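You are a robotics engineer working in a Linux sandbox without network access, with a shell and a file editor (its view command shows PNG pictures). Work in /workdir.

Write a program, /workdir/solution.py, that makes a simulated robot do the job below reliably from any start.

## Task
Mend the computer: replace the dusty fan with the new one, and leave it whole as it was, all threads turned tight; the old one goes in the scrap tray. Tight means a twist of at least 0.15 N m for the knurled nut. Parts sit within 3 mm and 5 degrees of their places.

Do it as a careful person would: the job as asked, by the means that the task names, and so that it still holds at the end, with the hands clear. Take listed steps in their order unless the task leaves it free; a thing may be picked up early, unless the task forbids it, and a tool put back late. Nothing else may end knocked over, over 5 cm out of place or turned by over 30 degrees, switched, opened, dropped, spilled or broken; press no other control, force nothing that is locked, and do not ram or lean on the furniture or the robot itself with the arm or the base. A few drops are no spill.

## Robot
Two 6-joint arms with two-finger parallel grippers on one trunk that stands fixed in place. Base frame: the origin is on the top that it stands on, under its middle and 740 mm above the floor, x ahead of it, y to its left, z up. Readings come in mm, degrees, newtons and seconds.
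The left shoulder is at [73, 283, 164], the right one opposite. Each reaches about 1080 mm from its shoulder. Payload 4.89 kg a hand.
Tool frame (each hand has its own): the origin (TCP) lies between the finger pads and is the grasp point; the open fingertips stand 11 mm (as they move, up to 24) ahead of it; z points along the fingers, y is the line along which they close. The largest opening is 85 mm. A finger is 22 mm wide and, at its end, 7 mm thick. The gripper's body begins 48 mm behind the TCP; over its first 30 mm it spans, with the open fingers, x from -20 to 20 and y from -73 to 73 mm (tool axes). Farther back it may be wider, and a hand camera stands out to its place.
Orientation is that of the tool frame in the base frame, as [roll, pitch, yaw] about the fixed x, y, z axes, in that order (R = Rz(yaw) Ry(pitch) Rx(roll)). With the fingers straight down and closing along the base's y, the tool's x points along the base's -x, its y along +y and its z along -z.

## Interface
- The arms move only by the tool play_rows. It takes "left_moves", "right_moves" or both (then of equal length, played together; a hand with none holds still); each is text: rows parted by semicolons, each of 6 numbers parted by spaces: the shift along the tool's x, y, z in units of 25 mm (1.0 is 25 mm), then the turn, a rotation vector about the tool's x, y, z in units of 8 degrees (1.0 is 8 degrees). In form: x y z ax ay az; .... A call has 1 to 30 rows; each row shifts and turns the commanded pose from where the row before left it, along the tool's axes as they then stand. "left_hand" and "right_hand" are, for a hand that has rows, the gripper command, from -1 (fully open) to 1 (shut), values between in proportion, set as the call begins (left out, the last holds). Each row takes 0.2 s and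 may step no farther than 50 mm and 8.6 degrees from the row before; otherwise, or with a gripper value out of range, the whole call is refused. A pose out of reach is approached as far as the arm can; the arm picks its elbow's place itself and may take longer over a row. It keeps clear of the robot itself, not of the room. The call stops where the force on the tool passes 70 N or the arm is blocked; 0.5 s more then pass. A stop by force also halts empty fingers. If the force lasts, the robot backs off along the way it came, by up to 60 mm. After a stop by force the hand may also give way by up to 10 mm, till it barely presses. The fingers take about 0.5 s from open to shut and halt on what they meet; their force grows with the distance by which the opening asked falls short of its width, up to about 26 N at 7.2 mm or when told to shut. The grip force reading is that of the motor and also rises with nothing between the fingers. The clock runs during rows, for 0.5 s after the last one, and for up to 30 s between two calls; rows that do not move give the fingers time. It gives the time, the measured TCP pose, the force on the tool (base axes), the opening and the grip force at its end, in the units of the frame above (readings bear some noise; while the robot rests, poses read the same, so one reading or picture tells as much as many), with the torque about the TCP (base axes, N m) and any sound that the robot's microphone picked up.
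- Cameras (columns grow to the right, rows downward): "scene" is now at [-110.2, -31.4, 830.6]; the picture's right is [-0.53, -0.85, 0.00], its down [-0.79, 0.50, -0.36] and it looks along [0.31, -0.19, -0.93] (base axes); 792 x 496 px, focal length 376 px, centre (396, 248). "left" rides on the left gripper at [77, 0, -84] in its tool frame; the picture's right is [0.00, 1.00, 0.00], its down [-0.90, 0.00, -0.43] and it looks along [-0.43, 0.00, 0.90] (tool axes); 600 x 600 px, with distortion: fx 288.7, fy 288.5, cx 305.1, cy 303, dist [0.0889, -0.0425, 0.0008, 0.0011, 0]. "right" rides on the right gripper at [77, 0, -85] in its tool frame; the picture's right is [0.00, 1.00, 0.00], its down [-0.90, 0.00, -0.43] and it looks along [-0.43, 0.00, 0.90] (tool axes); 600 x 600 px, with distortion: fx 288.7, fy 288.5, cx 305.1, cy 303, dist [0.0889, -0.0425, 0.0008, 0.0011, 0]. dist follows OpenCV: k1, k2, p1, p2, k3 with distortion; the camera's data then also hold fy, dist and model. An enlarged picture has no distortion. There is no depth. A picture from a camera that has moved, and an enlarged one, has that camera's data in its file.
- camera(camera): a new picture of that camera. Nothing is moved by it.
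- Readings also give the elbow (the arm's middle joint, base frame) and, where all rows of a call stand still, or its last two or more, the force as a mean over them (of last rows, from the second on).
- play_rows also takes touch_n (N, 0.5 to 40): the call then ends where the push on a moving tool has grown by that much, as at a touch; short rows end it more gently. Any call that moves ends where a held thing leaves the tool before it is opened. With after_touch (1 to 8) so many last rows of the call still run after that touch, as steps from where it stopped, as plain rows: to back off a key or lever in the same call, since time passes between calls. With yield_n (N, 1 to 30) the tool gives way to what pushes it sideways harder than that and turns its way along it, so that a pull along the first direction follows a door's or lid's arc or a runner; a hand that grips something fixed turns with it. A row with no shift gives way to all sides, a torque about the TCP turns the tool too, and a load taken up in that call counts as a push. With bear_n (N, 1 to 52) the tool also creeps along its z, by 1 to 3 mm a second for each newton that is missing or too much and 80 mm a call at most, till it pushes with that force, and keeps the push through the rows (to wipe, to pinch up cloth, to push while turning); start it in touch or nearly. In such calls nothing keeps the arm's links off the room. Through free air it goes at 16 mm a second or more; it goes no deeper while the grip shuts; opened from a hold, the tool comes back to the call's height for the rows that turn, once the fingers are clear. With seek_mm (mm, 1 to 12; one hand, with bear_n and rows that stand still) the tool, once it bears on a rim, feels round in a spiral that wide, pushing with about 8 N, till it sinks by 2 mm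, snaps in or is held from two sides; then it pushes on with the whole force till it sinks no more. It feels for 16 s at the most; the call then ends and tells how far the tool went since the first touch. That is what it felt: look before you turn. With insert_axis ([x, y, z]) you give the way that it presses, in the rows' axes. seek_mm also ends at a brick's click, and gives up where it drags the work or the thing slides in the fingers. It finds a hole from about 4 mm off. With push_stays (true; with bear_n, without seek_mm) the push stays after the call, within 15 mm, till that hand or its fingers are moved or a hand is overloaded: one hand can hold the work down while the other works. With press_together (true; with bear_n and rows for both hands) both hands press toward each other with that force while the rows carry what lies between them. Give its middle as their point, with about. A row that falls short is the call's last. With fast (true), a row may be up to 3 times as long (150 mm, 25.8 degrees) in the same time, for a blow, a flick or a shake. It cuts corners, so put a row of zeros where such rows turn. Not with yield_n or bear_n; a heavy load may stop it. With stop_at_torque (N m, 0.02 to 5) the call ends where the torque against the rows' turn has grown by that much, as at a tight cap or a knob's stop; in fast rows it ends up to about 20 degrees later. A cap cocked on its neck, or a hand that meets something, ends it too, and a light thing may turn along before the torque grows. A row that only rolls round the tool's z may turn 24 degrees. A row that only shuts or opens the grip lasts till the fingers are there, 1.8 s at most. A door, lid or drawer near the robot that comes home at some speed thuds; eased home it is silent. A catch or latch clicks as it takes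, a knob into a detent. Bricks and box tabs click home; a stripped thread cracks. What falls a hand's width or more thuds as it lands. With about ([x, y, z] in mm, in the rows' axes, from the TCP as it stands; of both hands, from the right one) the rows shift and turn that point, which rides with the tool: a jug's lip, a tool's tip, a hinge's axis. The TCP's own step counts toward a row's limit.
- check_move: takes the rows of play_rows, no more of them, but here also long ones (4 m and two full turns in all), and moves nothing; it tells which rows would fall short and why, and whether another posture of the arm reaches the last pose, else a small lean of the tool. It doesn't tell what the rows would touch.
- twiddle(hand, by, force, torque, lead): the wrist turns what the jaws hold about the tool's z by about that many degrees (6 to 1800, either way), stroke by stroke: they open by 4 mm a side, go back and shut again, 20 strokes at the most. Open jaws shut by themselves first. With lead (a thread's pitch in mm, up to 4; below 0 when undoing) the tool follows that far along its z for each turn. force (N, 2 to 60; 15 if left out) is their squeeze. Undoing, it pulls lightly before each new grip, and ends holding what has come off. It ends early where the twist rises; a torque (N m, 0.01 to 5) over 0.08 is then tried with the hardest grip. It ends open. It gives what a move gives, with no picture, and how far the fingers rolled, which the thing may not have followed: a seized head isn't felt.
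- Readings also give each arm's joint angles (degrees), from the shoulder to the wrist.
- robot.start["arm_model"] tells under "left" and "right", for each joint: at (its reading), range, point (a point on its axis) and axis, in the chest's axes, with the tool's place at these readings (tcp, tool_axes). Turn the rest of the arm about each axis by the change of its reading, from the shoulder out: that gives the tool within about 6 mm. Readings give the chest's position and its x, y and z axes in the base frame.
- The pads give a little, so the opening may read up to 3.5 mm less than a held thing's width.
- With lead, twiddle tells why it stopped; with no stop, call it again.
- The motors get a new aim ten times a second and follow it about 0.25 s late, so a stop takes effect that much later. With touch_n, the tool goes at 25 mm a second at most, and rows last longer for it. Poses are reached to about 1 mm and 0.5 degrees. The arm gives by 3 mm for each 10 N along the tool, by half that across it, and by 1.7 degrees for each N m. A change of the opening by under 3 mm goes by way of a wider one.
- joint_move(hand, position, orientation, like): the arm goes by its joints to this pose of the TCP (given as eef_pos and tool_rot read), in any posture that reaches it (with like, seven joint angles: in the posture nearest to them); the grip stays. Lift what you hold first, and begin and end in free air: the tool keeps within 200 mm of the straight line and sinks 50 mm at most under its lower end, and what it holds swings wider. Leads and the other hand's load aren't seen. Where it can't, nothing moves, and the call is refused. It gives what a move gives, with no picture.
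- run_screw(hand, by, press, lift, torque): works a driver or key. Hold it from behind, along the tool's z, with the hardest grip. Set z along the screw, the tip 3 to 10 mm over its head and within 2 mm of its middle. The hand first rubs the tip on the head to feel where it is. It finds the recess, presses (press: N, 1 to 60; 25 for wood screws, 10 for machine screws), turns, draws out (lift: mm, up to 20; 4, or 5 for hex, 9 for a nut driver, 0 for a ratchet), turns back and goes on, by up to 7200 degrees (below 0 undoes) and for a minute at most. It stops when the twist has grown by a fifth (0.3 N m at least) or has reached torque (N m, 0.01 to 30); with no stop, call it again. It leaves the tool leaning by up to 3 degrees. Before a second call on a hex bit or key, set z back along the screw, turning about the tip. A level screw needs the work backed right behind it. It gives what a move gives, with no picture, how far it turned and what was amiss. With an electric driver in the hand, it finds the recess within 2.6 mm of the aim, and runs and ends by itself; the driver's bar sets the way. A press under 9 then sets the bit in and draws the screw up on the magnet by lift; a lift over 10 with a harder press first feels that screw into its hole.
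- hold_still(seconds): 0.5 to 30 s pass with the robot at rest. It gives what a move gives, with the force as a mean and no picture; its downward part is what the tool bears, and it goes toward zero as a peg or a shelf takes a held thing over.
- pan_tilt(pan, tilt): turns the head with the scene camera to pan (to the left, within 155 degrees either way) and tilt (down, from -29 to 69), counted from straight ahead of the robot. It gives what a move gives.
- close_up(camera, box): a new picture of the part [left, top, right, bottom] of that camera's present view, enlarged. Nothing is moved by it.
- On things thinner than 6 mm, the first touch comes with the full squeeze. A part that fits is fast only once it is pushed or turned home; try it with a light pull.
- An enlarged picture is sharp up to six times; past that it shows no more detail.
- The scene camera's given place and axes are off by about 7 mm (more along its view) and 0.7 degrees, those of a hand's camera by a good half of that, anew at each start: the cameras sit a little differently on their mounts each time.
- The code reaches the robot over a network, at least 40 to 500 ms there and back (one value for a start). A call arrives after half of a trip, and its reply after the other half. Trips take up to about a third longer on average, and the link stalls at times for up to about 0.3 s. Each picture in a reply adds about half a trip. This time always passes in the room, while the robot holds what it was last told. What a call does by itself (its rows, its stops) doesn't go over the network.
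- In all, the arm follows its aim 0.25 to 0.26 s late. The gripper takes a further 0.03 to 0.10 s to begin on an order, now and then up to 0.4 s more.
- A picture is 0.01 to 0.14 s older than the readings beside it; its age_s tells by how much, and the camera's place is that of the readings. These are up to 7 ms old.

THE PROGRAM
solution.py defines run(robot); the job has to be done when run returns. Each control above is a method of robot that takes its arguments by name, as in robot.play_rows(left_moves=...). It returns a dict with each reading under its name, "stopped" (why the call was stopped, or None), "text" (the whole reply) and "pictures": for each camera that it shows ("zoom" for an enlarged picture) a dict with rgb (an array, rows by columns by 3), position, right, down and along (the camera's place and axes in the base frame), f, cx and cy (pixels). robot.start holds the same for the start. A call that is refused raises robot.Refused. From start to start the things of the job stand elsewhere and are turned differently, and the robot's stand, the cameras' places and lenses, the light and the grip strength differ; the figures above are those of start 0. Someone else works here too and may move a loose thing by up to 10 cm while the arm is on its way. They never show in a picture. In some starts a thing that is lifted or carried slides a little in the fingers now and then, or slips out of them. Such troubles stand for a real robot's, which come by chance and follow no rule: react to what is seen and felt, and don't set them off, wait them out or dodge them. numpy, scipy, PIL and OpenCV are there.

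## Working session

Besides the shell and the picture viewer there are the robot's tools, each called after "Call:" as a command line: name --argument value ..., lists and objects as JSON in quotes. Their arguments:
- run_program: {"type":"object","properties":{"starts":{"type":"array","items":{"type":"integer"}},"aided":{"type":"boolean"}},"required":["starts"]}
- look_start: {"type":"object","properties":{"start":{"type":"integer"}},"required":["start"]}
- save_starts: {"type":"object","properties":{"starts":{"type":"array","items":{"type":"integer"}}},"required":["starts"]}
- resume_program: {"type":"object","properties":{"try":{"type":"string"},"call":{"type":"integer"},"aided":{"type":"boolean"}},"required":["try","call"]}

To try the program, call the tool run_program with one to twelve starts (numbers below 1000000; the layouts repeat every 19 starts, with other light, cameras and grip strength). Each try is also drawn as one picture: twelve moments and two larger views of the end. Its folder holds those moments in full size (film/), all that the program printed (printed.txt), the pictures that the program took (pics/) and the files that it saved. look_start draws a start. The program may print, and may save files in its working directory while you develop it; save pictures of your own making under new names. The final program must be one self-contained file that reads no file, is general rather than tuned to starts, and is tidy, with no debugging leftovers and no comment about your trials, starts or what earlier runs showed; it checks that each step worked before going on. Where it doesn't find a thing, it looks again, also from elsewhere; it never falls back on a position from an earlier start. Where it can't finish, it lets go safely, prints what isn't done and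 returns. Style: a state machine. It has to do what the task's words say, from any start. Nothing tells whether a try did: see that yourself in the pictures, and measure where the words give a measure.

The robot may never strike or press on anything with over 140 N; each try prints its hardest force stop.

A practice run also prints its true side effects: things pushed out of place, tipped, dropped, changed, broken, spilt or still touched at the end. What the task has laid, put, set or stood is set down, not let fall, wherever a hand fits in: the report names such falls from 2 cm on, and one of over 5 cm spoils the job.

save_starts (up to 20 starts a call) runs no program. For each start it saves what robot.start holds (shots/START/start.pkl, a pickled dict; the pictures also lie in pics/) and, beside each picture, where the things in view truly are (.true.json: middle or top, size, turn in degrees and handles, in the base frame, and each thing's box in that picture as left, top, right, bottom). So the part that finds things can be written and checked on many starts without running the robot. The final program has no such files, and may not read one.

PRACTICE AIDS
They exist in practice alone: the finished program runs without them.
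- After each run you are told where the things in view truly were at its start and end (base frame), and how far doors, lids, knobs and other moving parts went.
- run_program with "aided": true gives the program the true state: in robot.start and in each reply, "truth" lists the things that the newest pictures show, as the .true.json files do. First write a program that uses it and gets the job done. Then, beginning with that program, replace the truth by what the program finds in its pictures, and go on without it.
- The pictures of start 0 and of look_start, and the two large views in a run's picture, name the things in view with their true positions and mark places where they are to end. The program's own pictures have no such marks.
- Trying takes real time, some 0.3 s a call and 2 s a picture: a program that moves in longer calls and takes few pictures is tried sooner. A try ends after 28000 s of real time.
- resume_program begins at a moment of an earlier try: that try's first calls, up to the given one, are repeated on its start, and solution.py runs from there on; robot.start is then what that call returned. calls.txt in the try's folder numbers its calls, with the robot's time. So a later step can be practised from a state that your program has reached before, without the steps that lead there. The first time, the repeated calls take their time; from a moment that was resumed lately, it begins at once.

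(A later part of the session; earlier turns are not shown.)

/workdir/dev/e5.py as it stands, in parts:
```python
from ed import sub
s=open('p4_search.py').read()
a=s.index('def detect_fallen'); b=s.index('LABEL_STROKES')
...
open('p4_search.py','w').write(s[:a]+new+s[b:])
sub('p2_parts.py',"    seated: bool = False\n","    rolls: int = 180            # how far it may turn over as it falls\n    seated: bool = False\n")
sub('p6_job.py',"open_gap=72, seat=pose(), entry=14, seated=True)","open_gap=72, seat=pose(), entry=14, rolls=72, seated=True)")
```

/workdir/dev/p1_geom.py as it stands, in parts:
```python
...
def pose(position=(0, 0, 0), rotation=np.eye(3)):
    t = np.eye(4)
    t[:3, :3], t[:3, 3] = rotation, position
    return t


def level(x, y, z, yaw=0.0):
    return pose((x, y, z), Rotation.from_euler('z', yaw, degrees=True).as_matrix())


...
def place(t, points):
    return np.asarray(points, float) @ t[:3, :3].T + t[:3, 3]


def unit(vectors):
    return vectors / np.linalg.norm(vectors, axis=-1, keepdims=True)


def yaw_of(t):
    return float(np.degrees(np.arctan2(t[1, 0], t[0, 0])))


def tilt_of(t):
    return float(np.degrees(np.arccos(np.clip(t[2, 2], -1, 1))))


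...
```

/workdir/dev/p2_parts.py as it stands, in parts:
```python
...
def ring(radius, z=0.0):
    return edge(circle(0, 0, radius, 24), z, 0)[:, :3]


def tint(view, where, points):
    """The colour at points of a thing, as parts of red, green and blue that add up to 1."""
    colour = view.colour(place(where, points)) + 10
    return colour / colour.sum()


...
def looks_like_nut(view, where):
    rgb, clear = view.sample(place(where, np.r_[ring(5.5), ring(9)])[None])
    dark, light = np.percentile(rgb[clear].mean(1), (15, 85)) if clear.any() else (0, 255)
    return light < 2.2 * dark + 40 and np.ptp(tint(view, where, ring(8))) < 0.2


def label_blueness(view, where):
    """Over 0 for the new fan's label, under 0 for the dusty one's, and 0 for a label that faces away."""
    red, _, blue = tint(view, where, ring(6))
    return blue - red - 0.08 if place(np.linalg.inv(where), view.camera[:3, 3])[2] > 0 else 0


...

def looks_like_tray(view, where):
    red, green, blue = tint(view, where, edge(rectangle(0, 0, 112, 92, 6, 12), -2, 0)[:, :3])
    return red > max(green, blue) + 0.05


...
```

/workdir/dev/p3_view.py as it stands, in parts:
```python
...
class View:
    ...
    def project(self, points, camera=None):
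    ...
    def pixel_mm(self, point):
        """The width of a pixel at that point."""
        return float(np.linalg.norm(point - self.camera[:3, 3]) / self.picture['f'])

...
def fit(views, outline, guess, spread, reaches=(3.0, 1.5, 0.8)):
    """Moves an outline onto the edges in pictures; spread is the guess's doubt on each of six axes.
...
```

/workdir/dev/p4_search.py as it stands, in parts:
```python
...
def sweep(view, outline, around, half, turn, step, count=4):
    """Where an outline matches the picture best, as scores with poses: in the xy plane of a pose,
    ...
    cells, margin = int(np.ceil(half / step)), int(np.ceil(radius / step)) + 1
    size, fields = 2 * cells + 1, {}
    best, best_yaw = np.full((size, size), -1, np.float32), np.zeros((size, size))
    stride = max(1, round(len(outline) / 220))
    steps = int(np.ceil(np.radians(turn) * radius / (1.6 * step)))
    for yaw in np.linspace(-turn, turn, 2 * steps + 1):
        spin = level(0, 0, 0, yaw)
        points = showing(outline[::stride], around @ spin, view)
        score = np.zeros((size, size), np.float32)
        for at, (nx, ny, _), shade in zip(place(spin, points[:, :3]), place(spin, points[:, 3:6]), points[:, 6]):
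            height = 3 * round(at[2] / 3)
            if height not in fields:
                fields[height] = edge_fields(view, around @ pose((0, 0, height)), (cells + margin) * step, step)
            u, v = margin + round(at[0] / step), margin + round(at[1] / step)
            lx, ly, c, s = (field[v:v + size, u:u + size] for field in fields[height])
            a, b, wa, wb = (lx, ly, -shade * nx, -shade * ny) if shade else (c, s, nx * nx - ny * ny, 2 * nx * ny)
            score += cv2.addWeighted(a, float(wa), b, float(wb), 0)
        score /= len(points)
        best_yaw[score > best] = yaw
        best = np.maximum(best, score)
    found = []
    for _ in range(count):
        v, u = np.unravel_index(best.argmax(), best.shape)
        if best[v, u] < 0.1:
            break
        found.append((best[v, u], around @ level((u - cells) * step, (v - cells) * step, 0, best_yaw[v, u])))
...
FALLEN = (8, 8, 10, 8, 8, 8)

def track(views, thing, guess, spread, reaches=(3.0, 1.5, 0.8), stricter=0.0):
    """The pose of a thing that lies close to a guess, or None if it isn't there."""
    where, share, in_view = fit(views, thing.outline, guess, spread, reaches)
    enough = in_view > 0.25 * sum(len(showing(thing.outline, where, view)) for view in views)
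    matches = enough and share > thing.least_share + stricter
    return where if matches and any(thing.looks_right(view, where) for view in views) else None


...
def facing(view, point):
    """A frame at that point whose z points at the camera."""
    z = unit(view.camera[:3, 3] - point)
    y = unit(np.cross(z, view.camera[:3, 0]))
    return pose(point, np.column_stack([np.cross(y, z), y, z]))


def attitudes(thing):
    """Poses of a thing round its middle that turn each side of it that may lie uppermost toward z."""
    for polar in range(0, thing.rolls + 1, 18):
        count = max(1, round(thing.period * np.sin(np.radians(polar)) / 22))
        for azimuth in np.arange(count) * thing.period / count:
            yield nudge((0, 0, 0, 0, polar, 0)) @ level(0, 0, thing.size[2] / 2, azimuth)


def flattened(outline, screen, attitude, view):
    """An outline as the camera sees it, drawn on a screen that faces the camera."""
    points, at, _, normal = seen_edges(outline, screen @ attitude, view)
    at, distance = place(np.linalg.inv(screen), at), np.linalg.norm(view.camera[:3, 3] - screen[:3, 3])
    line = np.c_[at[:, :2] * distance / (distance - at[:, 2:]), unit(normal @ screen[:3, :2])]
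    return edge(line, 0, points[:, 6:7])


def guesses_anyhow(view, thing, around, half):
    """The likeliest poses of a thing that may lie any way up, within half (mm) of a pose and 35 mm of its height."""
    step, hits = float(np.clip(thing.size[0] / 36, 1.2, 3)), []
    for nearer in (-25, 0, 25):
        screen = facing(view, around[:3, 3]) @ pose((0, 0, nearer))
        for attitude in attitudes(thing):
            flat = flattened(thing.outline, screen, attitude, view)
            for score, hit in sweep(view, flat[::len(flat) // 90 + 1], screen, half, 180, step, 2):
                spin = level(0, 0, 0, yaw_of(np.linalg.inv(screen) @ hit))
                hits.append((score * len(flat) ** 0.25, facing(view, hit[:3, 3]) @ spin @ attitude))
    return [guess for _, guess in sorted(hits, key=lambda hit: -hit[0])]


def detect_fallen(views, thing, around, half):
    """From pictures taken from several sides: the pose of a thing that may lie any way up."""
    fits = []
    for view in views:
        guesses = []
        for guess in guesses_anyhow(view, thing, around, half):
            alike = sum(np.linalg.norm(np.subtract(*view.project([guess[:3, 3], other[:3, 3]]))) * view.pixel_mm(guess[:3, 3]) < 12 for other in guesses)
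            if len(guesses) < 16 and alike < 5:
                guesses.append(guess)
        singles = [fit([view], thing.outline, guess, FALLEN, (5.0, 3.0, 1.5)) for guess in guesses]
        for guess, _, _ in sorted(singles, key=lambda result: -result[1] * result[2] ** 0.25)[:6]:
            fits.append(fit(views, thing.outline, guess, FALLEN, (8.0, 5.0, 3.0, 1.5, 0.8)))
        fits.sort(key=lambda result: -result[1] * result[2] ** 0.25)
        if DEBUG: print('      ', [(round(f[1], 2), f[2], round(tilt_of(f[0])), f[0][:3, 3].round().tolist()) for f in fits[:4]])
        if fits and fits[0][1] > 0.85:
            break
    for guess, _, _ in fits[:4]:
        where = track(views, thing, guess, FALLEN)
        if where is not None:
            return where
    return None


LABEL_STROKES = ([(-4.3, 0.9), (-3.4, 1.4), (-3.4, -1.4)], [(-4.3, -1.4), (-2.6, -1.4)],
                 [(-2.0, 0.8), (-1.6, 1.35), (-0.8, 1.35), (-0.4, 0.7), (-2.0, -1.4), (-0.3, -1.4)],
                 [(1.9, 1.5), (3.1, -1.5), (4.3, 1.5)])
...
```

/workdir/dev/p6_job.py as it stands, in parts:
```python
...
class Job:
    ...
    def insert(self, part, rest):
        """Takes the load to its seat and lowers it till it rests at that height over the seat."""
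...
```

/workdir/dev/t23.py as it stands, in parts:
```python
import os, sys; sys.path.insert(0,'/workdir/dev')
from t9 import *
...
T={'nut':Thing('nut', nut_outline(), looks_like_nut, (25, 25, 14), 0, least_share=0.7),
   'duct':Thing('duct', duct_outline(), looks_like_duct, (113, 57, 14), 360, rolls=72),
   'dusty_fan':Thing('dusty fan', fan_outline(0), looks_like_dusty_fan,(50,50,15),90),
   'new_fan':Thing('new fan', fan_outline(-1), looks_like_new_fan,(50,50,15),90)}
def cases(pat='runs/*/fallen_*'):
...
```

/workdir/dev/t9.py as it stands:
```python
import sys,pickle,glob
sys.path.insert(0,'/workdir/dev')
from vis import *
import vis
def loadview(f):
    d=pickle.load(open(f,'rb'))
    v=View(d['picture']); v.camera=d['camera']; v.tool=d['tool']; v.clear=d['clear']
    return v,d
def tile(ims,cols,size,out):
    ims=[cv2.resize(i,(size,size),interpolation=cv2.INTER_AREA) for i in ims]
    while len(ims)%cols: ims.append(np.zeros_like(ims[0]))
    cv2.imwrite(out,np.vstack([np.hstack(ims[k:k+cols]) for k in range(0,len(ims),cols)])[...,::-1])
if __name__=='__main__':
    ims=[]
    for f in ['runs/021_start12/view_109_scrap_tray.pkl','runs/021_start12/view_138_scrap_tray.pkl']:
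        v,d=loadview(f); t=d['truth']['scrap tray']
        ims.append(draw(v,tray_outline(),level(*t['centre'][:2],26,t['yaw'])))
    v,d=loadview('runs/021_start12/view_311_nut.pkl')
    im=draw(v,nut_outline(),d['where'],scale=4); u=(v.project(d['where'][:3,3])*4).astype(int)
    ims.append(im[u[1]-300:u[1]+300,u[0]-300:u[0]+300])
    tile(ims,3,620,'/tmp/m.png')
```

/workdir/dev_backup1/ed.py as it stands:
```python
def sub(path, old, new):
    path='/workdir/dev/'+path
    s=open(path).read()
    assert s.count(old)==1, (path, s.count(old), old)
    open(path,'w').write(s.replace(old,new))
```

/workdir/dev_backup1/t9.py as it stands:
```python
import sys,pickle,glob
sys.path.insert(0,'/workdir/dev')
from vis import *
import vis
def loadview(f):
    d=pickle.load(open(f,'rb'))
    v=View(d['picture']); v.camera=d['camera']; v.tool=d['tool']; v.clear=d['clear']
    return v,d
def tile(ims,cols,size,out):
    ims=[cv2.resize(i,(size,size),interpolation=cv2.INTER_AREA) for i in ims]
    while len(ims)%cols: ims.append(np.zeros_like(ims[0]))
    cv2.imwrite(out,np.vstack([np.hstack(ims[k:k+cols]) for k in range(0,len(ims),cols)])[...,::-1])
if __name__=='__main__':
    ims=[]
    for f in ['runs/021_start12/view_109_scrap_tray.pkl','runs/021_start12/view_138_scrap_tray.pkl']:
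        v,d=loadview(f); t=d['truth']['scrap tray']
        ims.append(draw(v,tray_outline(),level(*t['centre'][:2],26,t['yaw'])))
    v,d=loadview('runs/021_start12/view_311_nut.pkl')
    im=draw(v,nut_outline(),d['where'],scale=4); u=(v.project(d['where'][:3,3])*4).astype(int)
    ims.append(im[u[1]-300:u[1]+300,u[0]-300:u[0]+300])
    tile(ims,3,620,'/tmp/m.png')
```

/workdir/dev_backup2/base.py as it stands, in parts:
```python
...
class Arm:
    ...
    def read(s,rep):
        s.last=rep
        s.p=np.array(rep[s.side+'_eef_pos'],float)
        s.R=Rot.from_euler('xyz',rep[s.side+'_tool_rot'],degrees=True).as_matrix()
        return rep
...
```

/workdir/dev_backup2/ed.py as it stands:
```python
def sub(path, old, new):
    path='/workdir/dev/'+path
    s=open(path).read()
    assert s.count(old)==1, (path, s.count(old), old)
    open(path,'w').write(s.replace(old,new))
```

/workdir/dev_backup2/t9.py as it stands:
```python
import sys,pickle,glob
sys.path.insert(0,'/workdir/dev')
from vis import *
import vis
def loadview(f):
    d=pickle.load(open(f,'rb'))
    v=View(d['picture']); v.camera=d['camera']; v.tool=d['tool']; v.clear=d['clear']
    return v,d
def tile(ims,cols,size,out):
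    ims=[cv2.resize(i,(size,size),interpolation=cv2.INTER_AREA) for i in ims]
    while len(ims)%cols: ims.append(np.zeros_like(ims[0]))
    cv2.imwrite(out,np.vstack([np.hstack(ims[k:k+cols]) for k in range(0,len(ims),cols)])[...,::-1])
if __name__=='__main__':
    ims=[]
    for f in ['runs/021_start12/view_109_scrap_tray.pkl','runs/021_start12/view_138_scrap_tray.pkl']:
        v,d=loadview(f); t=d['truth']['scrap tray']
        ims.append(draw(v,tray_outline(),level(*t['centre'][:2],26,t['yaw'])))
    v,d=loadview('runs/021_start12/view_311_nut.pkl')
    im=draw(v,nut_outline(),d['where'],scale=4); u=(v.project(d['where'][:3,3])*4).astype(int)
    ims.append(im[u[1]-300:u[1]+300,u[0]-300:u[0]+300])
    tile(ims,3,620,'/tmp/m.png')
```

View /tmp/m.png

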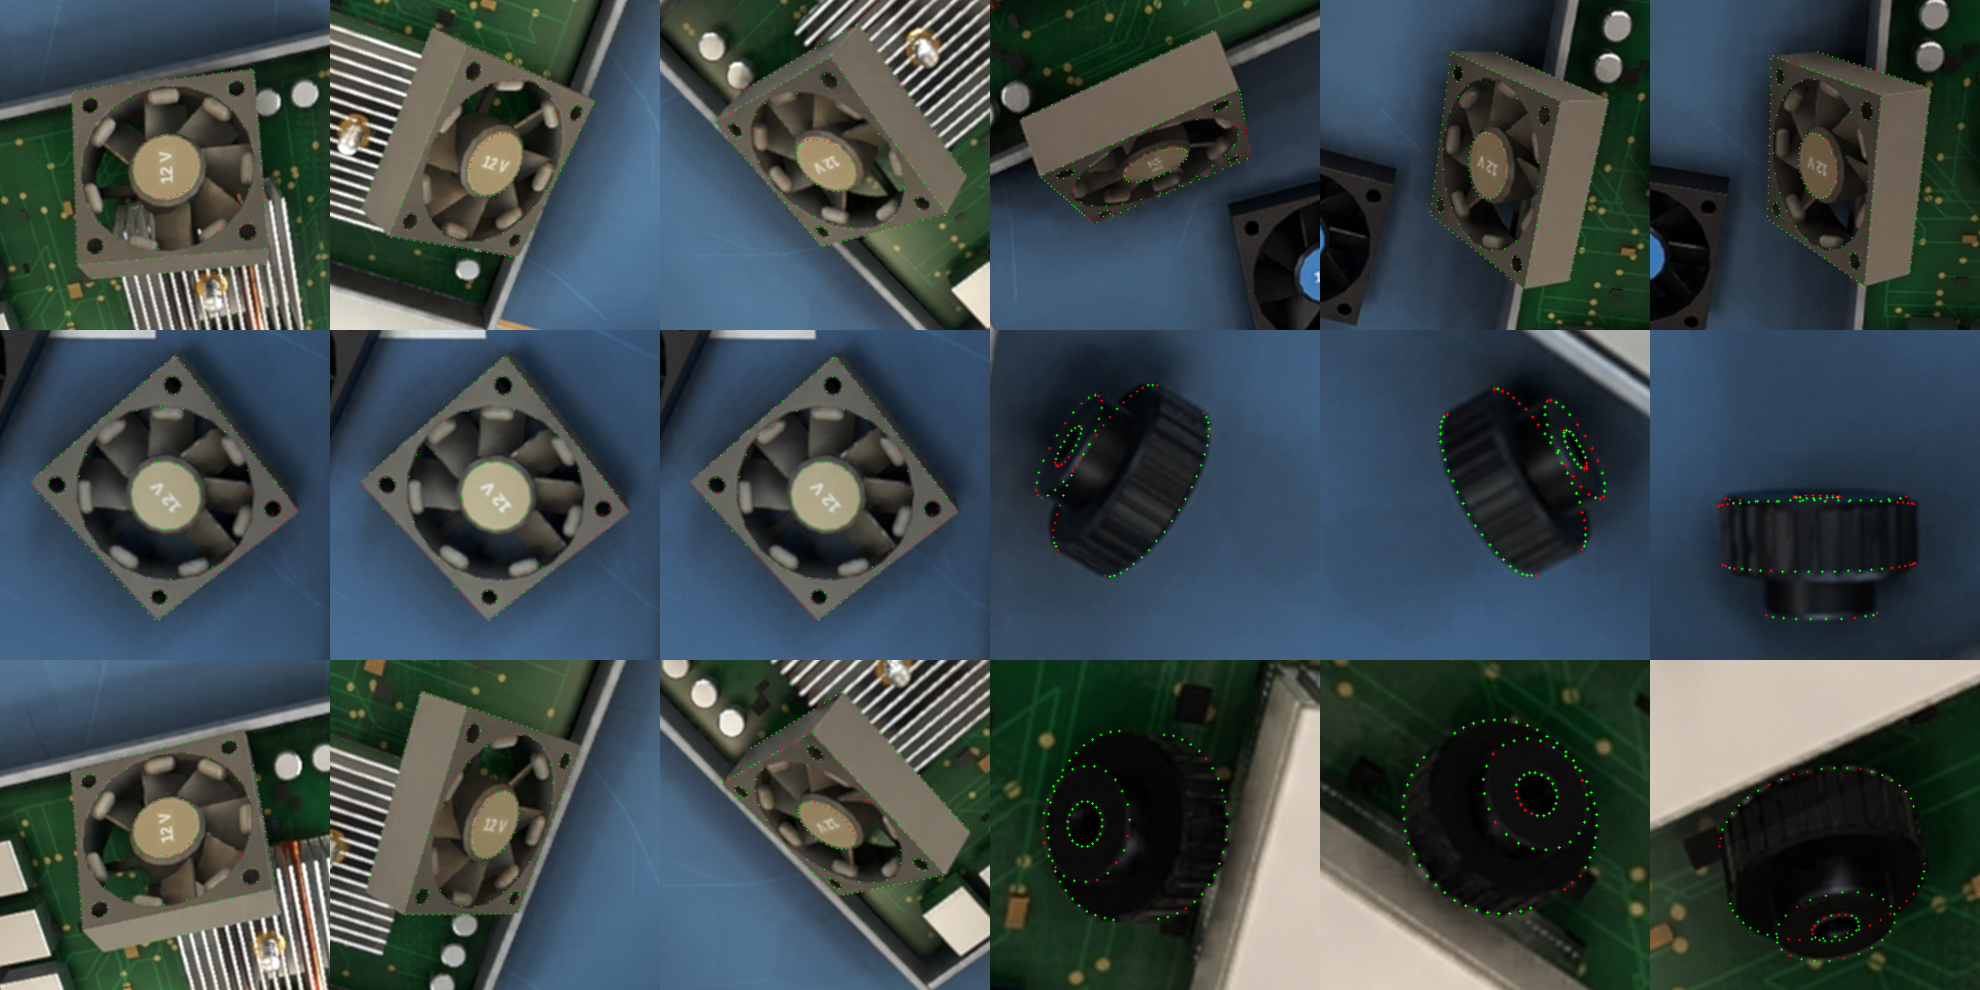

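```bash
cd /workdir/dev; cat > e6.py <<'E'
from ed import sub
sub('p4_search.py','''        score = np.zeros((size, size), np.float32)
        for at, (nx, ny, _), shade in zip(place(spin, points[:, :3]), place(spin, points[:, 3:6]), points[:, 6]):
''','''        (nx, ny, _), shade = place(spin, points[:, 3:6]).T, points[:, 6]
        doubled = np.c_[nx * nx - ny * ny, 2 * nx * ny]
        doubled -= doubled[shade == 0].sum(0) / max(1, (shade == 0).sum())    # so that stripes match nothing
        weights = np.where(shade[:, None], -shade[:, None] * np.c_[nx, ny], doubled)
        score = np.zeros((size, size), np.float32)
        for at, (wa, wb), first in zip(place(spin, points[:, :3]).tolist(), weights.tolist(), 2 * (shade == 0)):
''')
sub('p4_search.py','''            lx, ly, c, s = (field[v:v + size, u:u + size] for field in fields[height])
            a, b, wa, wb = (lx, ly, -shade * nx, -shade * ny) if shade else (c, s, nx * nx - ny * ny, 2 * nx * ny)
            score += cv2.addWeighted(a, float(wa), b, float(wb), 0)
''','''            a, b = (field[v:v + size, u:u + size] for field in fields[height][first:first + 2])
            score += cv2.addWeighted(a, wa, b, wb, 0)
''')
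E
python3 e6.py
cat > t26.py <<'E'
import os, sys; sys.path.insert(0,'/workdir/dev')
from t23 import *
part,n=int(sys.argv[1]),int(sys.argv[2])
for k,fs,t in [c for c in cases() if re.search(sys.argv[3],' '.join(c[0]))][part::n]:
    vs=[loadview(f) for f in fs]; th=T[k[2]]; around=level(*vs[0][1]['where'][:2,3],35)
    for v,_ in vs:
        t0=time.time(); gs=guesses_anyhow(v,th,around,80); out=[]
        for i,g in enumerate(gs):
            c=place(g,(0,0,-th.size[2]/2))
            off=np.linalg.norm(np.subtract(*v.project([c,t['centre']])))*v.pixel_mm(c)
            if off<5 and abs(tilt_of(g)-t['tilt'])<16: out.append((i,round(tilt_of(g)),round(c[2]-t['centre'][2])))
        print(*k,t['tilt'],len(gs),out[:4],'top',[round(tilt_of(g)) for g in gs[:8]],'%.0fs'%(time.time()-t0),flush=True)
E
cd /workdir; export OMP_NUM_THREADS=1 OPENBLAS_NUM_THREADS=1; S='025_start100 271|025_start102 247|025_start117 (386)|026_start100 357|026_start102 122|025_start112 193'; (timeout 560 python3 dev/t26.py 0 2 "$S" > /tmp/a0.txt 2>&1 & timeout 560 python3 dev/t26.py 1 2 "$S" > /tmp/a1.txt 2>&1; wait); cat /tmp/a0.txt /tmp/a1.txt
```

```text
025_start100 271 dusty_fan 36 132 [(2, 27, 8), (4, 39, -16), (8, 46, -15), (25, 20, -40)] top [12, 6, 27, 7, 39, 168, 44, 166] 11s
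025_start100 271 dusty_fan 36 132 [(1, 47, 10), (4, 50, -14), (5, 44, 10), (10, 32, -14)] top [47, 47, 47, 52, 50, 44, 25, 15] 11s
025_start100 271 dusty_fan 36 132 [(0, 28, -37), (8, 21, -37), (30, 41, -13), (35, 40, 11)] top [28, 46, 162, 18, 141, 159, 26, 134] 10s
025_start112 193 new_fan 22 156 [(2, 33, 9), (8, 9, 9), (12, 15, 10), (13, 15, -14)] top [58, 58, 33, 58, 122, 122, 58, 122] 12s
025_start112 193 new_fan 22 156 [(9, 27, 7), (20, 13, -16), (34, 34, 8), (35, 20, -16)] top [59, 59, 121, 59, 121, 121, 59, 59] 11s
025_start112 193 new_fan 22 156 [(8, 19, -7), (10, 20, 16), (13, 33, 16), (15, 34, -30)] top [79, 79, 101, 79, 101, 80, 100, 101] 11s
026_start100 357 dusty_fan 45 132 [(4, 49, -11), (19, 50, 13), (68, 31, 13)] top [28, 11, 23, 16, 49, 14, 27, 14] 11s
026_start100 357 dusty_fan 45 132 [(0, 45, -14), (3, 49, -14), (9, 48, 10), (13, 29, -39)] top [45, 64, 156, 49, 25, 46, 44, 66] 11s
026_start100 357 dusty_fan 45 132 [(0, 38, -32), (1, 40, -7), (67, 57, 16), (100, 55, -7)] top [38, 40, 69, 69, 27, 69, 144, 151] 7s
025_start102 247 dusty_fan 60 132 [(108, 64, -6), (110, 64, 19), (122, 64, -31)] top [10, 24, 18, 18, 16, 170, 18, 23] 11s
025_start102 247 dusty_fan 60 132 [(12, 57, 3), (28, 56, -22), (82, 74, 3), (111, 70, -20)] top [9, 11, 26, 11, 27, 30, 171, 8] 10s
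025_start102 247 dusty_fan 60 132 [(13, 55, 3), (27, 54, -22), (83, 75, 3), (108, 70, -20)] top [10, 11, 18, 27, 32, 11, 170, 62] 10s
025_start117 386 nut 90 60 [(49, 91, 12), (51, 83, 35), (52, 100, 35)] top [42, 145, 126, 162, 42, 146, 129, 18] 3s
025_start117 386 nut 90 60 [(19, 76, -4), (49, 105, 19), (59, 106, -4)] top [51, 54, 122, 38, 32, 143, 122, 69] 3s
025_start117 386 nut 90 60 [] top [55, 36, 54, 166, 69, 51, 13, 69] 3s
026_start102 122 nut 123 60 [(0, 131, 5), (3, 135, -18), (19, 133, 29), (25, 110, -18)] top [131, 66, 170, 135, 160, 52, 134, 35] 3s
026_start102 122 nut 123 60 [(0, 123, 6), (4, 123, -18), (9, 123, 29)] top [123, 56, 140, 141, 123, 75, 54, 74] 3s
026_start102 122 nut 123 60 [(38, 129, 13)] top [18, 2, 164, 35, 147, 146, 165, 136] 3s
```

```bash
cd /workdir/dev; cat > e7.py <<'E'
from ed import sub
s=open('p4_search.py').read()
a=s.index('def guesses_anyhow'); b=s.index('LABEL_STROKES')
new='''def guesses_anyhow(view, thing, around, half):
    """The likeliest poses of a thing that may lie any way up, within half (mm) of a pose and about its height."""
    step, hits = float(np.clip(thing.size[0] / 36, 1.2, 3)), []
    for nearer in (-25, 0, 25):
        screen = facing(view, around[:3, 3]) @ pose((0, 0, nearer))
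        for attitude in attitudes(thing):
            flat = flattened(thing.outline, screen, attitude, view)
            for score, hit in sweep(view, flat[::len(flat) // 90 + 1], screen, half, 180, step):
                spin = level(0, 0, 0, yaw_of(np.linalg.inv(screen) @ hit))
                hits.append((score, view.project(hit[:3, 3]), facing(view, hit[:3, 3]) @ spin @ attitude))
    guesses, places = [], []
    for _, at, guess in sorted(hits, key=lambda hit: -hit[0]):
        crowd = sum(np.linalg.norm(at - other) * view.pixel_mm(guess[:3, 3]) < 15 for other in places)
        if crowd < 4 and len(guesses) < 28 and thing.looks_right(view, guess):
            guesses.append(guess)
            places.append(at)
    return guesses


def detect_fallen(views, thing, around, half):
    """From pictures taken from several sides: the pose of a thing that may lie any way up, or None."""
    def merit(result):
        where, share, in_view = result
        return share * looks_right(views, thing, where) * min(1, in_view / 60) ** 0.5

    fits = []
    for view in views:
        singles = [fit([view], thing.outline, guess, FALLEN, (4.0, 2.5, 1.5, 0.8))
                   for guess in guesses_anyhow(view, thing, around, half)]
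        fits += [fit(views, thing.outline, guess, FALLEN, (6.0, 3.0, 1.5, 0.8))
                 for guess, _, _ in sorted(singles, key=merit)[-6:]]
        if DEBUG: print('      ', [(round(float(f[1]), 2), f[2], round(tilt_of(f[0])), f[0][:3, 3].round().tolist()) for f in sorted(fits, key=merit)[::-1][:4]])
        if max(map(merit, fits), default=0) > 0.85:
            break
    return track(views, thing, max(fits, key=merit)[0], FALLEN, (1.5, 0.8)) if fits else None


'''
open('p4_search.py','w').write(s[:a]+new+s[b:])
sub('p4_search.py','''def track(views, thing, guess, spread, reaches=(3.0, 1.5, 0.8), stricter=0.0):''','''def looks_right(views, thing, where):
    return any(thing.looks_right(view, where) for view in views)


def track(views, thing, guess, spread, reaches=(3.0, 1.5, 0.8)):''')
sub('p4_search.py','''    matches = enough and share > thing.least_share + stricter
    return where if matches and any(thing.looks_right(view, where) for view in views) else None''','''    return where if enough and share > thing.least_share and looks_right(views, thing, where) else None''')
sub('p2_parts.py',"np.r_[ring(5.5), ring(9)]","np.r_[ring(5.5, -2), ring(9, -2)]")
sub('p2_parts.py',"tint(view, where, ring(8))","tint(view, where, ring(8, -2))")
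E
python3 e7.py
cd /workdir; export OMP_NUM_THREADS=1 OPENBLAS_NUM_THREADS=1; S='025_start100 271|025_start102 247|025_start117 (386|191|233)|026_start100 357|026_start102 122|025_start112 193|027_start123 103'; (D=1 timeout 560 python3 dev/t23.py 0 2 "$S" > /tmp/a0.txt 2>&1 & D=1 timeout 560 python3 dev/t23.py 1 2 "$S" > /tmp/a1.txt 2>&1; wait); cat /tmp/a0.txt /tmp/a1.txt
```

```text
       [(0.48, 540, 10, [148.0, 67.0, 44.0]), (0.44, 500, 5, [148.0, 68.0, 43.0]), (0.34, 540, 11, [149.0, 64.0, 55.0]), (0.28, 540, 160, [115.0, 72.0, 31.0])]
       [(0.88, 560, 37, [149.0, 63.0, 56.0]), (0.48, 540, 10, [148.0, 67.0, 44.0]), (0.44, 500, 5, [148.0, 68.0, 43.0]), (0.34, 560, 139, [147.0, 121.0, -10.0])]
025_start100 271 dusty_fan ok  [0.1 0.5 0.1] tilt 37/36 share 0.89 27s
       [(0.79, 560, 22, [159.0, 45.0, 57.0]), (0.78, 560, 22, [159.0, 45.0, 57.0]), (0.78, 560, 22, [159.0, 45.0, 57.0]), (0.33, 407, 58, [188.0, -19.0, 86.0])]
       [(0.79, 560, 22, [159.0, 45.0, 57.0]), (0.79, 560, 22, [159.0, 45.0, 57.0]), (0.78, 560, 22, [159.0, 45.0, 57.0]), (0.78, 560, 22, [159.0, 45.0, 57.0])]
       [(0.79, 560, 22, [159.0, 45.0, 57.0]), (0.79, 560, 22, [159.0, 45.0, 57.0]), (0.78, 560, 22, [159.0, 45.0, 57.0]), (0.78, 560, 22, [159.0, 45.0, 57.0])]
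025_start112 193 new_fan ok  [-0.2  0.1  0.7] tilt 22/22 share 0.79 36s
       [(0.95, 540, 0, [233.0, -173.0, 25.0]), (0.95, 540, 0, [233.0, -173.0, 25.0]), (0.94, 540, 0, [233.0, -173.0, 25.0]), (0.94, 540, 0, [233.0, -173.0, 25.0])]
025_start117 233 dusty_fan ok  [ 0.2  0.3 -0.9] tilt 0/0 share 0.95 16s
       [(0.38, 540, 16, [162.0, 66.0, 41.0]), (0.32, 520, 20, [161.0, 63.0, 55.0]), (0.32, 580, 55, [145.0, 118.0, 19.0]), (0.32, 500, 6, [166.0, 70.0, 24.0])]
       [(0.89, 560, 45, [162.0, 62.0, 53.0]), (0.38, 540, 16, [162.0, 66.0, 41.0]), (0.35, 560, 29, [165.0, 104.0, 63.0]), (0.34, 542, 62, [162.0, 64.0, 51.0])]
026_start100 357 dusty_fan ok  [-0.1  0.2  0.6] tilt 45/45 share 0.89 26s
       [(0.78, 218, 1, [462.0, 129.0, 14.0]), (0.78, 217, 1, [462.0, 129.0, 14.0]), (0.45, 179, 30, [329.0, 139.0, 68.0]), (0.45, 191, 140, [325.0, 164.0, 58.0])]
       [(0.82, 218, 1, [462.0, 129.0, 14.0]), (0.81, 217, 2, [462.0, 129.0, 14.0]), (0.8, 218, 2, [462.0, 129.0, 14.0]), (0.8, 217, 2, [462.0, 129.0, 14.0])]
       [(0.82, 218, 1, [462.0, 129.0, 14.0]), (0.81, 217, 2, [462.0, 129.0, 14.0]), (0.8, 218, 2, [462.0, 129.0, 14.0]), (0.8, 218, 2, [462.0, 129.0, 14.0])]
027_start123 103 nut ok  [-0.2  0.3  0.3] tilt 1/0 share 0.82 15s
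       [(0.83, 540, 180, [240.0, -27.0, 10.0]), (0.82, 540, 180, [240.0, -27.0, 10.0]), (0.82, 540, 180, [240.0, -27.0, 10.0]), (0.43, 509, 3, [193.0, 102.0, 49.0])]
       [(0.91, 560, 60, [206.0, 26.0, 39.0]), (0.83, 550, 120, [206.0, 39.0, 32.0]), (0.83, 540, 180, [240.0, -27.0, 10.0]), (0.83, 540, 180, [240.0, -27.0, 10.0])]
025_start102 247 dusty_fan ok  [-0.2 -0.2  0.5] tilt 60/60 share 0.91 23s
       [(0.81, 599, 180, [151.0, -183.0, 9.0]), (0.79, 480, 9, [187.0, -123.0, 22.0]), (0.78, 480, 8, [188.0, -123.0, 22.0]), (0.75, 480, 179, [187.0, -122.0, 9.0])]
       [(0.81, 599, 180, [151.0, -183.0, 9.0]), (0.81, 599, 180, [151.0, -183.0, 9.0]), (0.79, 480, 9, [188.0, -123.0, 22.0]), (0.79, 480, 9, [187.0, -123.0, 22.0])]
       [(0.81, 599, 180, [151.0, -183.0, 9.0]), (0.81, 599, 180, [151.0, -183.0, 9.0]), (0.81, 599, 180, [151.0, -183.0, 9.0]), (0.81, 599, 180, [151.0, -183.0, 9.0])]
025_start117 191 dusty_fan BAD [-35.9 -60.1  -1. ] tilt 180/0 share 0.81 34s
       [(0.43, 276, 151, [313.0, 5.0, -3.0]), (0.42, 244, 46, [306.0, 17.0, 31.0]), (0.39, 241, 49, [256.0, -1.0, 43.0]), (0.35, 267, 123, [271.0, -16.0, 28.0])]
       [(0.49, 238, 48, [301.0, 8.0, 32.0]), (0.45, 240, 48, [301.0, 8.0, 32.0]), (0.43, 276, 151, [313.0, 5.0, -3.0]), (0.43, 238, 40, [299.0, 6.0, 34.0])]
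       [(0.49, 238, 48, [301.0, 8.0, 32.0]), (0.45, 240, 48, [301.0, 8.0, 32.0]), (0.43, 276, 151, [313.0, 5.0, -3.0]), (0.43, 238, 40, [299.0, 6.0, 34.0])]
025_start117 386 nut NONE [308.0, 11.0, 23.0] 90 18s
       [(0.83, 276, 125, [231.0, 114.0, 31.0]), (0.82, 276, 125, [231.0, 114.0, 30.0]), (0.51, 276, 146, [233.0, 112.0, 29.0]), (0.47, 244, 68, [237.0, 120.0, 17.0])]
       [(0.84, 276, 125, [231.0, 114.0, 30.0]), (0.83, 276, 125, [231.0, 114.0, 31.0]), (0.82, 276, 125, [231.0, 114.0, 31.0]), (0.82, 276, 125, [231.0, 114.0, 30.0])]
       [(0.84, 276, 125, [231.0, 114.0, 30.0]), (0.83, 276, 125, [231.0, 114.0, 31.0]), (0.82, 276, 125, [231.0, 114.0, 31.0]), (0.82, 276, 125, [231.0, 114.0, 30.0])]
026_start102 122 nut ok  [ 0.7  0.1 -0.4] tilt 125/123 share 0.83 16s
```

```bash
cd /workdir/dev; cat > e8.py <<'E'
from ed import sub
sub('p4_search.py','''                hits.append((score, view.project(hit[:3, 3]), facing(view, hit[:3, 3]) @ spin @ attitude))
    guesses, places = [], []
    for _, at, guess in sorted(hits, key=lambda hit: -hit[0]):
        crowd = sum(np.linalg.norm(at - other) * view.pixel_mm(guess[:3, 3]) < 15 for other in places)
        if crowd < 4 and len(guesses) < 28 and thing.looks_right(view, guess):
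            guesses.append(guess)
            places.append(at)
    return guesses
''','''                hits.append((score, unit(hit[:3, 3] - eye), facing(view, hit[:3, 3]) @ spin @ attitude))
    chosen = []
    for _, ray, guess in sorted(hits, key=lambda hit: -hit[0]):
        crowd = [other for at, other in chosen if np.linalg.norm(ray - at) * np.linalg.norm(guess[:3, 3] - eye) < 15]
        alike = sum(guess[:3, 2] @ other[:3, 2] > 0.98 for other in crowd)
        if len(chosen) < 36 and len(crowd) < 14 and alike < 2 and thing.looks_right(view, guess):
            chosen.append((ray, guess))
    return [guess for _, guess in chosen]
''')
sub('p4_search.py',"    step, hits = float(np.clip(thing.size[0] / 36, 1.2, 3)), []","    step, eye, hits = float(np.clip(thing.size[0] / 36, 1.2, 3)), view.camera[:3, 3], []")
s=open('p2_parts.py').read()
a=s.index('def label_blueness'); b=s.index('def looks_like_tray')
s=s[:a]+'''def hub_blueness(view, where):
    """How blue a fan's hub looks, and whether that is the side with the label."""
    labelled = place(np.linalg.inv(where), view.camera[:3, 3])[2] > 0
    red, _, blue = tint(view, where, ring(6, 0 if labelled else -15))
    return blue - red, labelled


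def looks_like_new_fan(view, where):
    blueness, labelled = hub_blueness(view, where)
    return blueness > 0.08 if labelled else -0.06 < blueness < 0.08


def looks_like_dusty_fan(view, where):
    return hub_blueness(view, where)[0] < 0.08


'''+s[b:]
open('p2_parts.py','w').write(s)
sub('p4_search.py','''    return where if enough and share > thing.least_share and looks_right(views, thing, where) else None''','''    least = thing.least_share if tilt_of(where) < 45 else 0.6
    return where if enough and share > least and looks_right(views, thing, where) else None''')
E
python3 e8.py
cd /workdir; export OMP_NUM_THREADS=1 OPENBLAS_NUM_THREADS=1; S='025_start100 271|025_start102 247|025_start117 (386|191|233)|026_start100 357|026_start102 122|025_start112 193|027_start123 103'; (D=1 timeout 560 python3 dev/t23.py 0 2 "$S" > /tmp/a0.txt 2>&1 & D=1 timeout 560 python3 dev/t23.py 1 2 "$S" > /tmp/a1.txt 2>&1; wait); cat /tmp/a0.txt /tmp/a1.txt; ls runs/022_start101/ | head -30
```

```text
       [(0.48, 540, 10, [148.0, 67.0, 44.0]), (0.44, 500, 5, [148.0, 68.0, 43.0]), (0.42, 500, 175, [147.0, 69.0, 28.0]), (0.3, 560, 35, [148.0, 63.0, 66.0])]
       [(0.89, 560, 37, [149.0, 63.0, 56.0]), (0.88, 560, 37, [149.0, 63.0, 56.0]), (0.48, 540, 10, [148.0, 67.0, 44.0]), (0.44, 500, 5, [148.0, 68.0, 43.0])]
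025_start100 271 dusty_fan ok  [0.1 0.5 0.1] tilt 37/36 share 0.88 28s
       [(0.79, 560, 22, [159.0, 45.0, 57.0]), (0.79, 560, 22, [159.0, 45.0, 57.0]), (0.78, 560, 22, [159.0, 45.0, 57.0]), (0.78, 560, 22, [159.0, 45.0, 57.0])]
       [(0.79, 560, 22, [159.0, 45.0, 57.0]), (0.79, 560, 22, [159.0, 45.0, 57.0]), (0.79, 560, 22, [159.0, 45.0, 57.0]), (0.79, 560, 22, [159.0, 45.0, 57.0])]
       [(0.79, 560, 22, [159.0, 45.0, 57.0]), (0.79, 560, 22, [159.0, 45.0, 57.0]), (0.79, 560, 22, [159.0, 45.0, 57.0]), (0.79, 560, 22, [159.0, 45.0, 57.0])]
025_start112 193 new_fan ok  [-0.2  0.1  0.7] tilt 22/22 share 0.78 53s
       [(0.95, 540, 0, [233.0, -173.0, 25.0]), (0.95, 540, 0, [233.0, -173.0, 25.0]), (0.94, 540, 0, [233.0, -173.0, 25.0]), (0.94, 540, 0, [233.0, -173.0, 25.0])]
025_start117 233 dusty_fan ok  [ 0.2  0.3 -0.9] tilt 0/0 share 0.95 17s
       [(0.89, 560, 45, [162.0, 62.0, 53.0]), (0.88, 560, 45, [162.0, 62.0, 53.0]), (0.35, 520, 16, [162.0, 65.0, 47.0]), (0.32, 520, 20, [161.0, 63.0, 55.0])]
026_start100 357 dusty_fan ok  [-0.1  0.2  0.6] tilt 45/45 share 0.89 15s
       [(0.8, 215, 1, [462.0, 129.0, 14.0]), (0.78, 218, 1, [462.0, 129.0, 14.0]), (0.78, 217, 1, [462.0, 129.0, 14.0]), (0.49, 276, 161, [461.0, 128.0, 9.0])]
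       [(0.82, 218, 1, [462.0, 129.0, 14.0]), (0.81, 217, 2, [462.0, 129.0, 14.0]), (0.81, 218, 3, [462.0, 130.0, 14.0]), (0.8, 215, 1, [462.0, 129.0, 14.0])]
       [(0.82, 218, 1, [462.0, 129.0, 14.0]), (0.81, 217, 2, [462.0, 129.0, 14.0]), (0.81, 218, 3, [462.0, 130.0, 14.0]), (0.8, 215, 1, [462.0, 129.0, 14.0])]
027_start123 103 nut ok  [-0.2  0.3  0.3] tilt 1/0 share 0.82 16s
       [(0.49, 547, 3, [194.0, 102.0, 49.0]), (0.43, 509, 3, [193.0, 102.0, 49.0]), (0.43, 580, 31, [190.0, 103.0, 39.0]), (0.42, 548, 171, [192.0, 103.0, 31.0])]
       [(0.91, 560, 60, [206.0, 26.0, 39.0]), (0.83, 550, 120, [206.0, 39.0, 32.0]), (0.49, 547, 3, [194.0, 102.0, 49.0]), (0.43, 509, 3, [193.0, 102.0, 49.0])]
025_start102 247 dusty_fan ok  [-0.2 -0.2  0.5] tilt 60/60 share 0.91 31s
       [(0.79, 480, 9, [188.0, -123.0, 22.0]), (0.79, 480, 9, [187.0, -123.0, 22.0]), (0.78, 480, 8, [188.0, -123.0, 22.0]), (0.78, 480, 8, [188.0, -123.0, 22.0])]
       [(0.79, 480, 9, [188.0, -123.0, 22.0]), (0.79, 480, 9, [188.0, -123.0, 22.0]), (0.79, 480, 9, [188.0, -123.0, 22.0]), (0.79, 480, 9, [187.0, -123.0, 22.0])]
       [(0.81, 480, 9, [188.0, -123.0, 22.0]), (0.79, 480, 9, [188.0, -123.0, 22.0]), (0.79, 480, 9, [188.0, -123.0, 22.0]), (0.79, 480, 9, [188.0, -123.0, 22.0])]
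025_start117 191 dusty_fan BAD [ 1.6 -0.2 -3.4] tilt 9/0 share 0.80 55s
       [(0.42, 243, 45, [305.0, 16.0, 31.0]), (0.42, 244, 46, [306.0, 17.0, 31.0]), (0.38, 232, 22, [311.0, 7.0, 15.0]), (0.35, 222, 18, [312.0, 11.0, 3.0])]
       [(0.43, 238, 40, [299.0, 6.0, 34.0]), (0.42, 243, 45, [305.0, 16.0, 31.0]), (0.42, 234, 38, [300.0, 7.0, 33.0]), (0.42, 244, 46, [306.0, 17.0, 31.0])]
       [(0.43, 276, 133, [311.0, 11.0, 21.0]), (0.43, 238, 40, [299.0, 6.0, 34.0]), (0.42, 243, 45, [305.0, 16.0, 31.0]), (0.42, 234, 38, [300.0, 7.0, 33.0])]
025_start117 386 nut NONE [308.0, 11.0, 23.0] 90 18s
       [(0.83, 276, 125, [231.0, 114.0, 31.0]), (0.82, 276, 125, [231.0, 114.0, 30.0]), (0.54, 228, 24, [234.0, 112.0, 37.0]), (0.47, 244, 68, [237.0, 120.0, 17.0])]
       [(0.84, 276, 125, [231.0, 114.0, 30.0]), (0.83, 276, 125, [231.0, 114.0, 31.0]), (0.82, 276, 125, [231.0, 114.0, 31.0]), (0.82, 276, 125, [231.0, 114.0, 31.0])]
       [(0.84, 276, 125, [231.0, 114.0, 30.0]), (0.83, 276, 125, [231.0, 114.0, 31.0]), (0.83, 276, 126, [231.0, 114.0, 30.0]), (0.82, 276, 125, [231.0, 114.0, 31.0])]
026_start102 122 nut ok  [ 0.7  0.1 -0.4] tilt 125/123 share 0.83 18s
calls.txt
fallen_088_nut.pkl
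fallen_098_nut.pkl
fallen_113_nut.pkl
fallen_123_nut.pkl
fallen_133_nut.pkl
fallen_143_nut.pkl
fallen_148_nut.pkl
fallen_188_duct.pkl
fallen_235_dusty_fan.pkl
fallen_284_new_fan.pkl
fallen_286_new_fan.pkl
fallen_288_new_fan.pkl
fallen_315_new_fan.pkl
fallen_317_new_fan.pkl
fallen_319_new_fan.pkl
fallen_346_new_fan.pkl
fallen_348_new_fan.pkl
fallen_350_new_fan.pkl
fallen_377_new_fan.pkl
fallen_379_new_fan.pkl
fallen_381_new_fan.pkl
fallen_408_new_fan.pkl
fallen_410_new_fan.pkl
fallen_412_new_fan.pkl
fallen_439_new_fan.pkl
fallen_441_new_fan.pkl
fallen_443_new_fan.pkl
fallen_470_new_fan.pkl
fallen_472_new_fan.pkl
```

```bash
cd /workdir; export OMP_NUM_THREADS=1 OPENBLAS_NUM_THREADS=1; cat > dev/t27.py <<'E'
import os, sys; sys.path.insert(0,'/workdir/dev')
from t23 import *
for k,fs,t in [c for c in cases() if re.search(sys.argv[1],' '.join(c[0]))]:
    vs=[loadview(f) for f in fs]; th=T[k[2]]; around=level(*vs[0][1]['where'][:2,3],35); views=[v for v,_ in vs]
    for v in views:
        gs=guesses_anyhow(v,th,around,80); print('view',len(gs))
        for i,g in enumerate(gs):
            c=place(g,(0,0,-th.size[2]/2))
            off=np.linalg.norm(np.subtract(*v.project([c,t['centre']])))*v.pixel_mm(c)
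            if off<10:
                w,sh,n=fit([v],th.outline,g,FALLEN,(4,2.5,1.5,.8)); w2,sh2,n2=fit(views,th.outline,w,FALLEN,(6,3,1.5,.8))
                print('  ',i,'off %.1f tilt %.0f z %.0f'%(off,tilt_of(g),c[2]),'-> tilt %.0f z %.0f share %.2f n %d'%(tilt_of(w),w[2,3],sh,n),'-> %.0f %.2f'%(tilt_of(w2),sh2))
E
python3 dev/t27.py '025_start117 386'
```

```text
view 36
   0 off 3.7 tilt 42 z 58 -> tilt 45 z 64 share 0.51 n 78 -> 46 0.26
   1 off 5.6 tilt 18 z 9 -> tilt 28 z 4 share 0.53 n 68 -> 18 0.35
   2 off 3.6 tilt 42 z 34 -> tilt 41 z 34 share 0.58 n 78 -> 46 0.42
   3 off 1.8 tilt 145 z 11 -> tilt 146 z -2 share 0.45 n 92 -> 151 0.43
   4 off 2.6 tilt 29 z 34 -> tilt 39 z 34 share 0.60 n 77 -> 45 0.42
   5 off 1.8 tilt 1 z 11 -> tilt 20 z 15 share 0.54 n 78 -> 22 0.38
   6 off 2.7 tilt 30 z 58 -> tilt 26 z 61 share 0.44 n 77 -> 20 0.22
   7 off 2.7 tilt 162 z 58 -> tilt 165 z 46 share 0.53 n 92 -> 169 0.26
   8 off 3.3 tilt 61 z 59 -> tilt 64 z 67 share 0.62 n 84 -> 61 0.29
   9 off 1.9 tilt 146 z 35 -> tilt 157 z 15 share 0.52 n 92 -> 140 0.41
   10 off 0.9 tilt 19 z 35 -> tilt 23 z 27 share 0.38 n 68 -> 19 0.41
   11 off 0.7 tilt 129 z 11 -> tilt 123 z 3 share 0.50 n 92 -> 139 0.38
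   12 off 2.7 tilt 50 z 11 -> tilt 56 z 12 share 0.49 n 78 -> 55 0.41
   13 off 3.2 tilt 136 z 58 -> tilt 136 z 57 share 0.41 n 92 -> 139 0.25
view 36
   0 off 3.8 tilt 51 z 42 -> tilt 47 z 44 share 0.56 n 78 -> 44 0.30
   1 off 2.7 tilt 54 z 19 -> tilt 51 z 33 share 0.50 n 78 -> 48 0.45
   2 off 2.7 tilt 38 z 19 -> tilt 45 z 33 share 0.53 n 78 -> 48 0.49
   3 off 3.6 tilt 32 z 42 -> tilt 37 z 38 share 0.60 n 77 -> 40 0.43
   4 off 3.5 tilt 69 z 43 -> tilt 68 z 45 share 0.64 n 78 -> 64 0.32
   5 off 2.8 tilt 143 z 42 -> tilt 142 z 20 share 0.49 n 92 -> 138 0.54
   6 off 5.5 tilt 32 z 65 -> tilt 31 z 59 share 0.58 n 78 -> 30 0.30
   7 off 3.6 tilt 122 z 42 -> tilt 120 z 36 share 0.47 n 92 -> 121 0.39
   8 off 3.7 tilt 23 z 19 -> tilt 35 z 36 share 0.58 n 76 -> 38 0.42
   9 off 3.4 tilt 145 z 19 -> tilt 142 z 14 share 0.47 n 92 -> 136 0.46
   10 off 4.2 tilt 23 z 42 -> tilt 28 z 43 share 0.59 n 76 -> 26 0.36
   11 off 2.9 tilt 138 z 19 -> tilt 139 z 26 share 0.51 n 92 -> 136 0.42
   12 off 8.9 tilt 27 z 17 -> tilt 25 z 31 share 0.50 n 78 -> 24 0.34
   13 off 3.8 tilt 39 z 65 -> tilt 39 z 60 share 0.46 n 80 -> 42 0.28
view 36
   1 off 7.6 tilt 8 z 51 -> tilt 2 z 55 share 0.51 n 68 -> 4 0.32
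   2 off 6.2 tilt 23 z 51 -> tilt 22 z 60 share 0.51 n 73 -> 11 0.29
   12 off 1.7 tilt 168 z 49 -> tilt 152 z 45 share 0.48 n 92 -> 153 0.22
   16 off 9.1 tilt 8 z 26 -> tilt 16 z 37 share 0.42 n 74 -> 12 0.39
   19 off 0.5 tilt 165 z 24 -> tilt 169 z 20 share 0.47 n 92 -> 166 0.50
   22 off 2.3 tilt 46 z -1 -> tilt 44 z 7 share 0.43 n 79 -> 39 0.33
   25 off 2.7 tilt 128 z 24 -> tilt 129 z 21 share 0.57 n 92 -> 133 0.43
   33 off 3.5 tilt 159 z -1 -> tilt 147 z -17 share 0.54 n 92 -> 142 0.42
   35 off 4.7 tilt 148 z -1 -> tilt 150 z -14 share 0.53 n 92 -> 153 0.39
```

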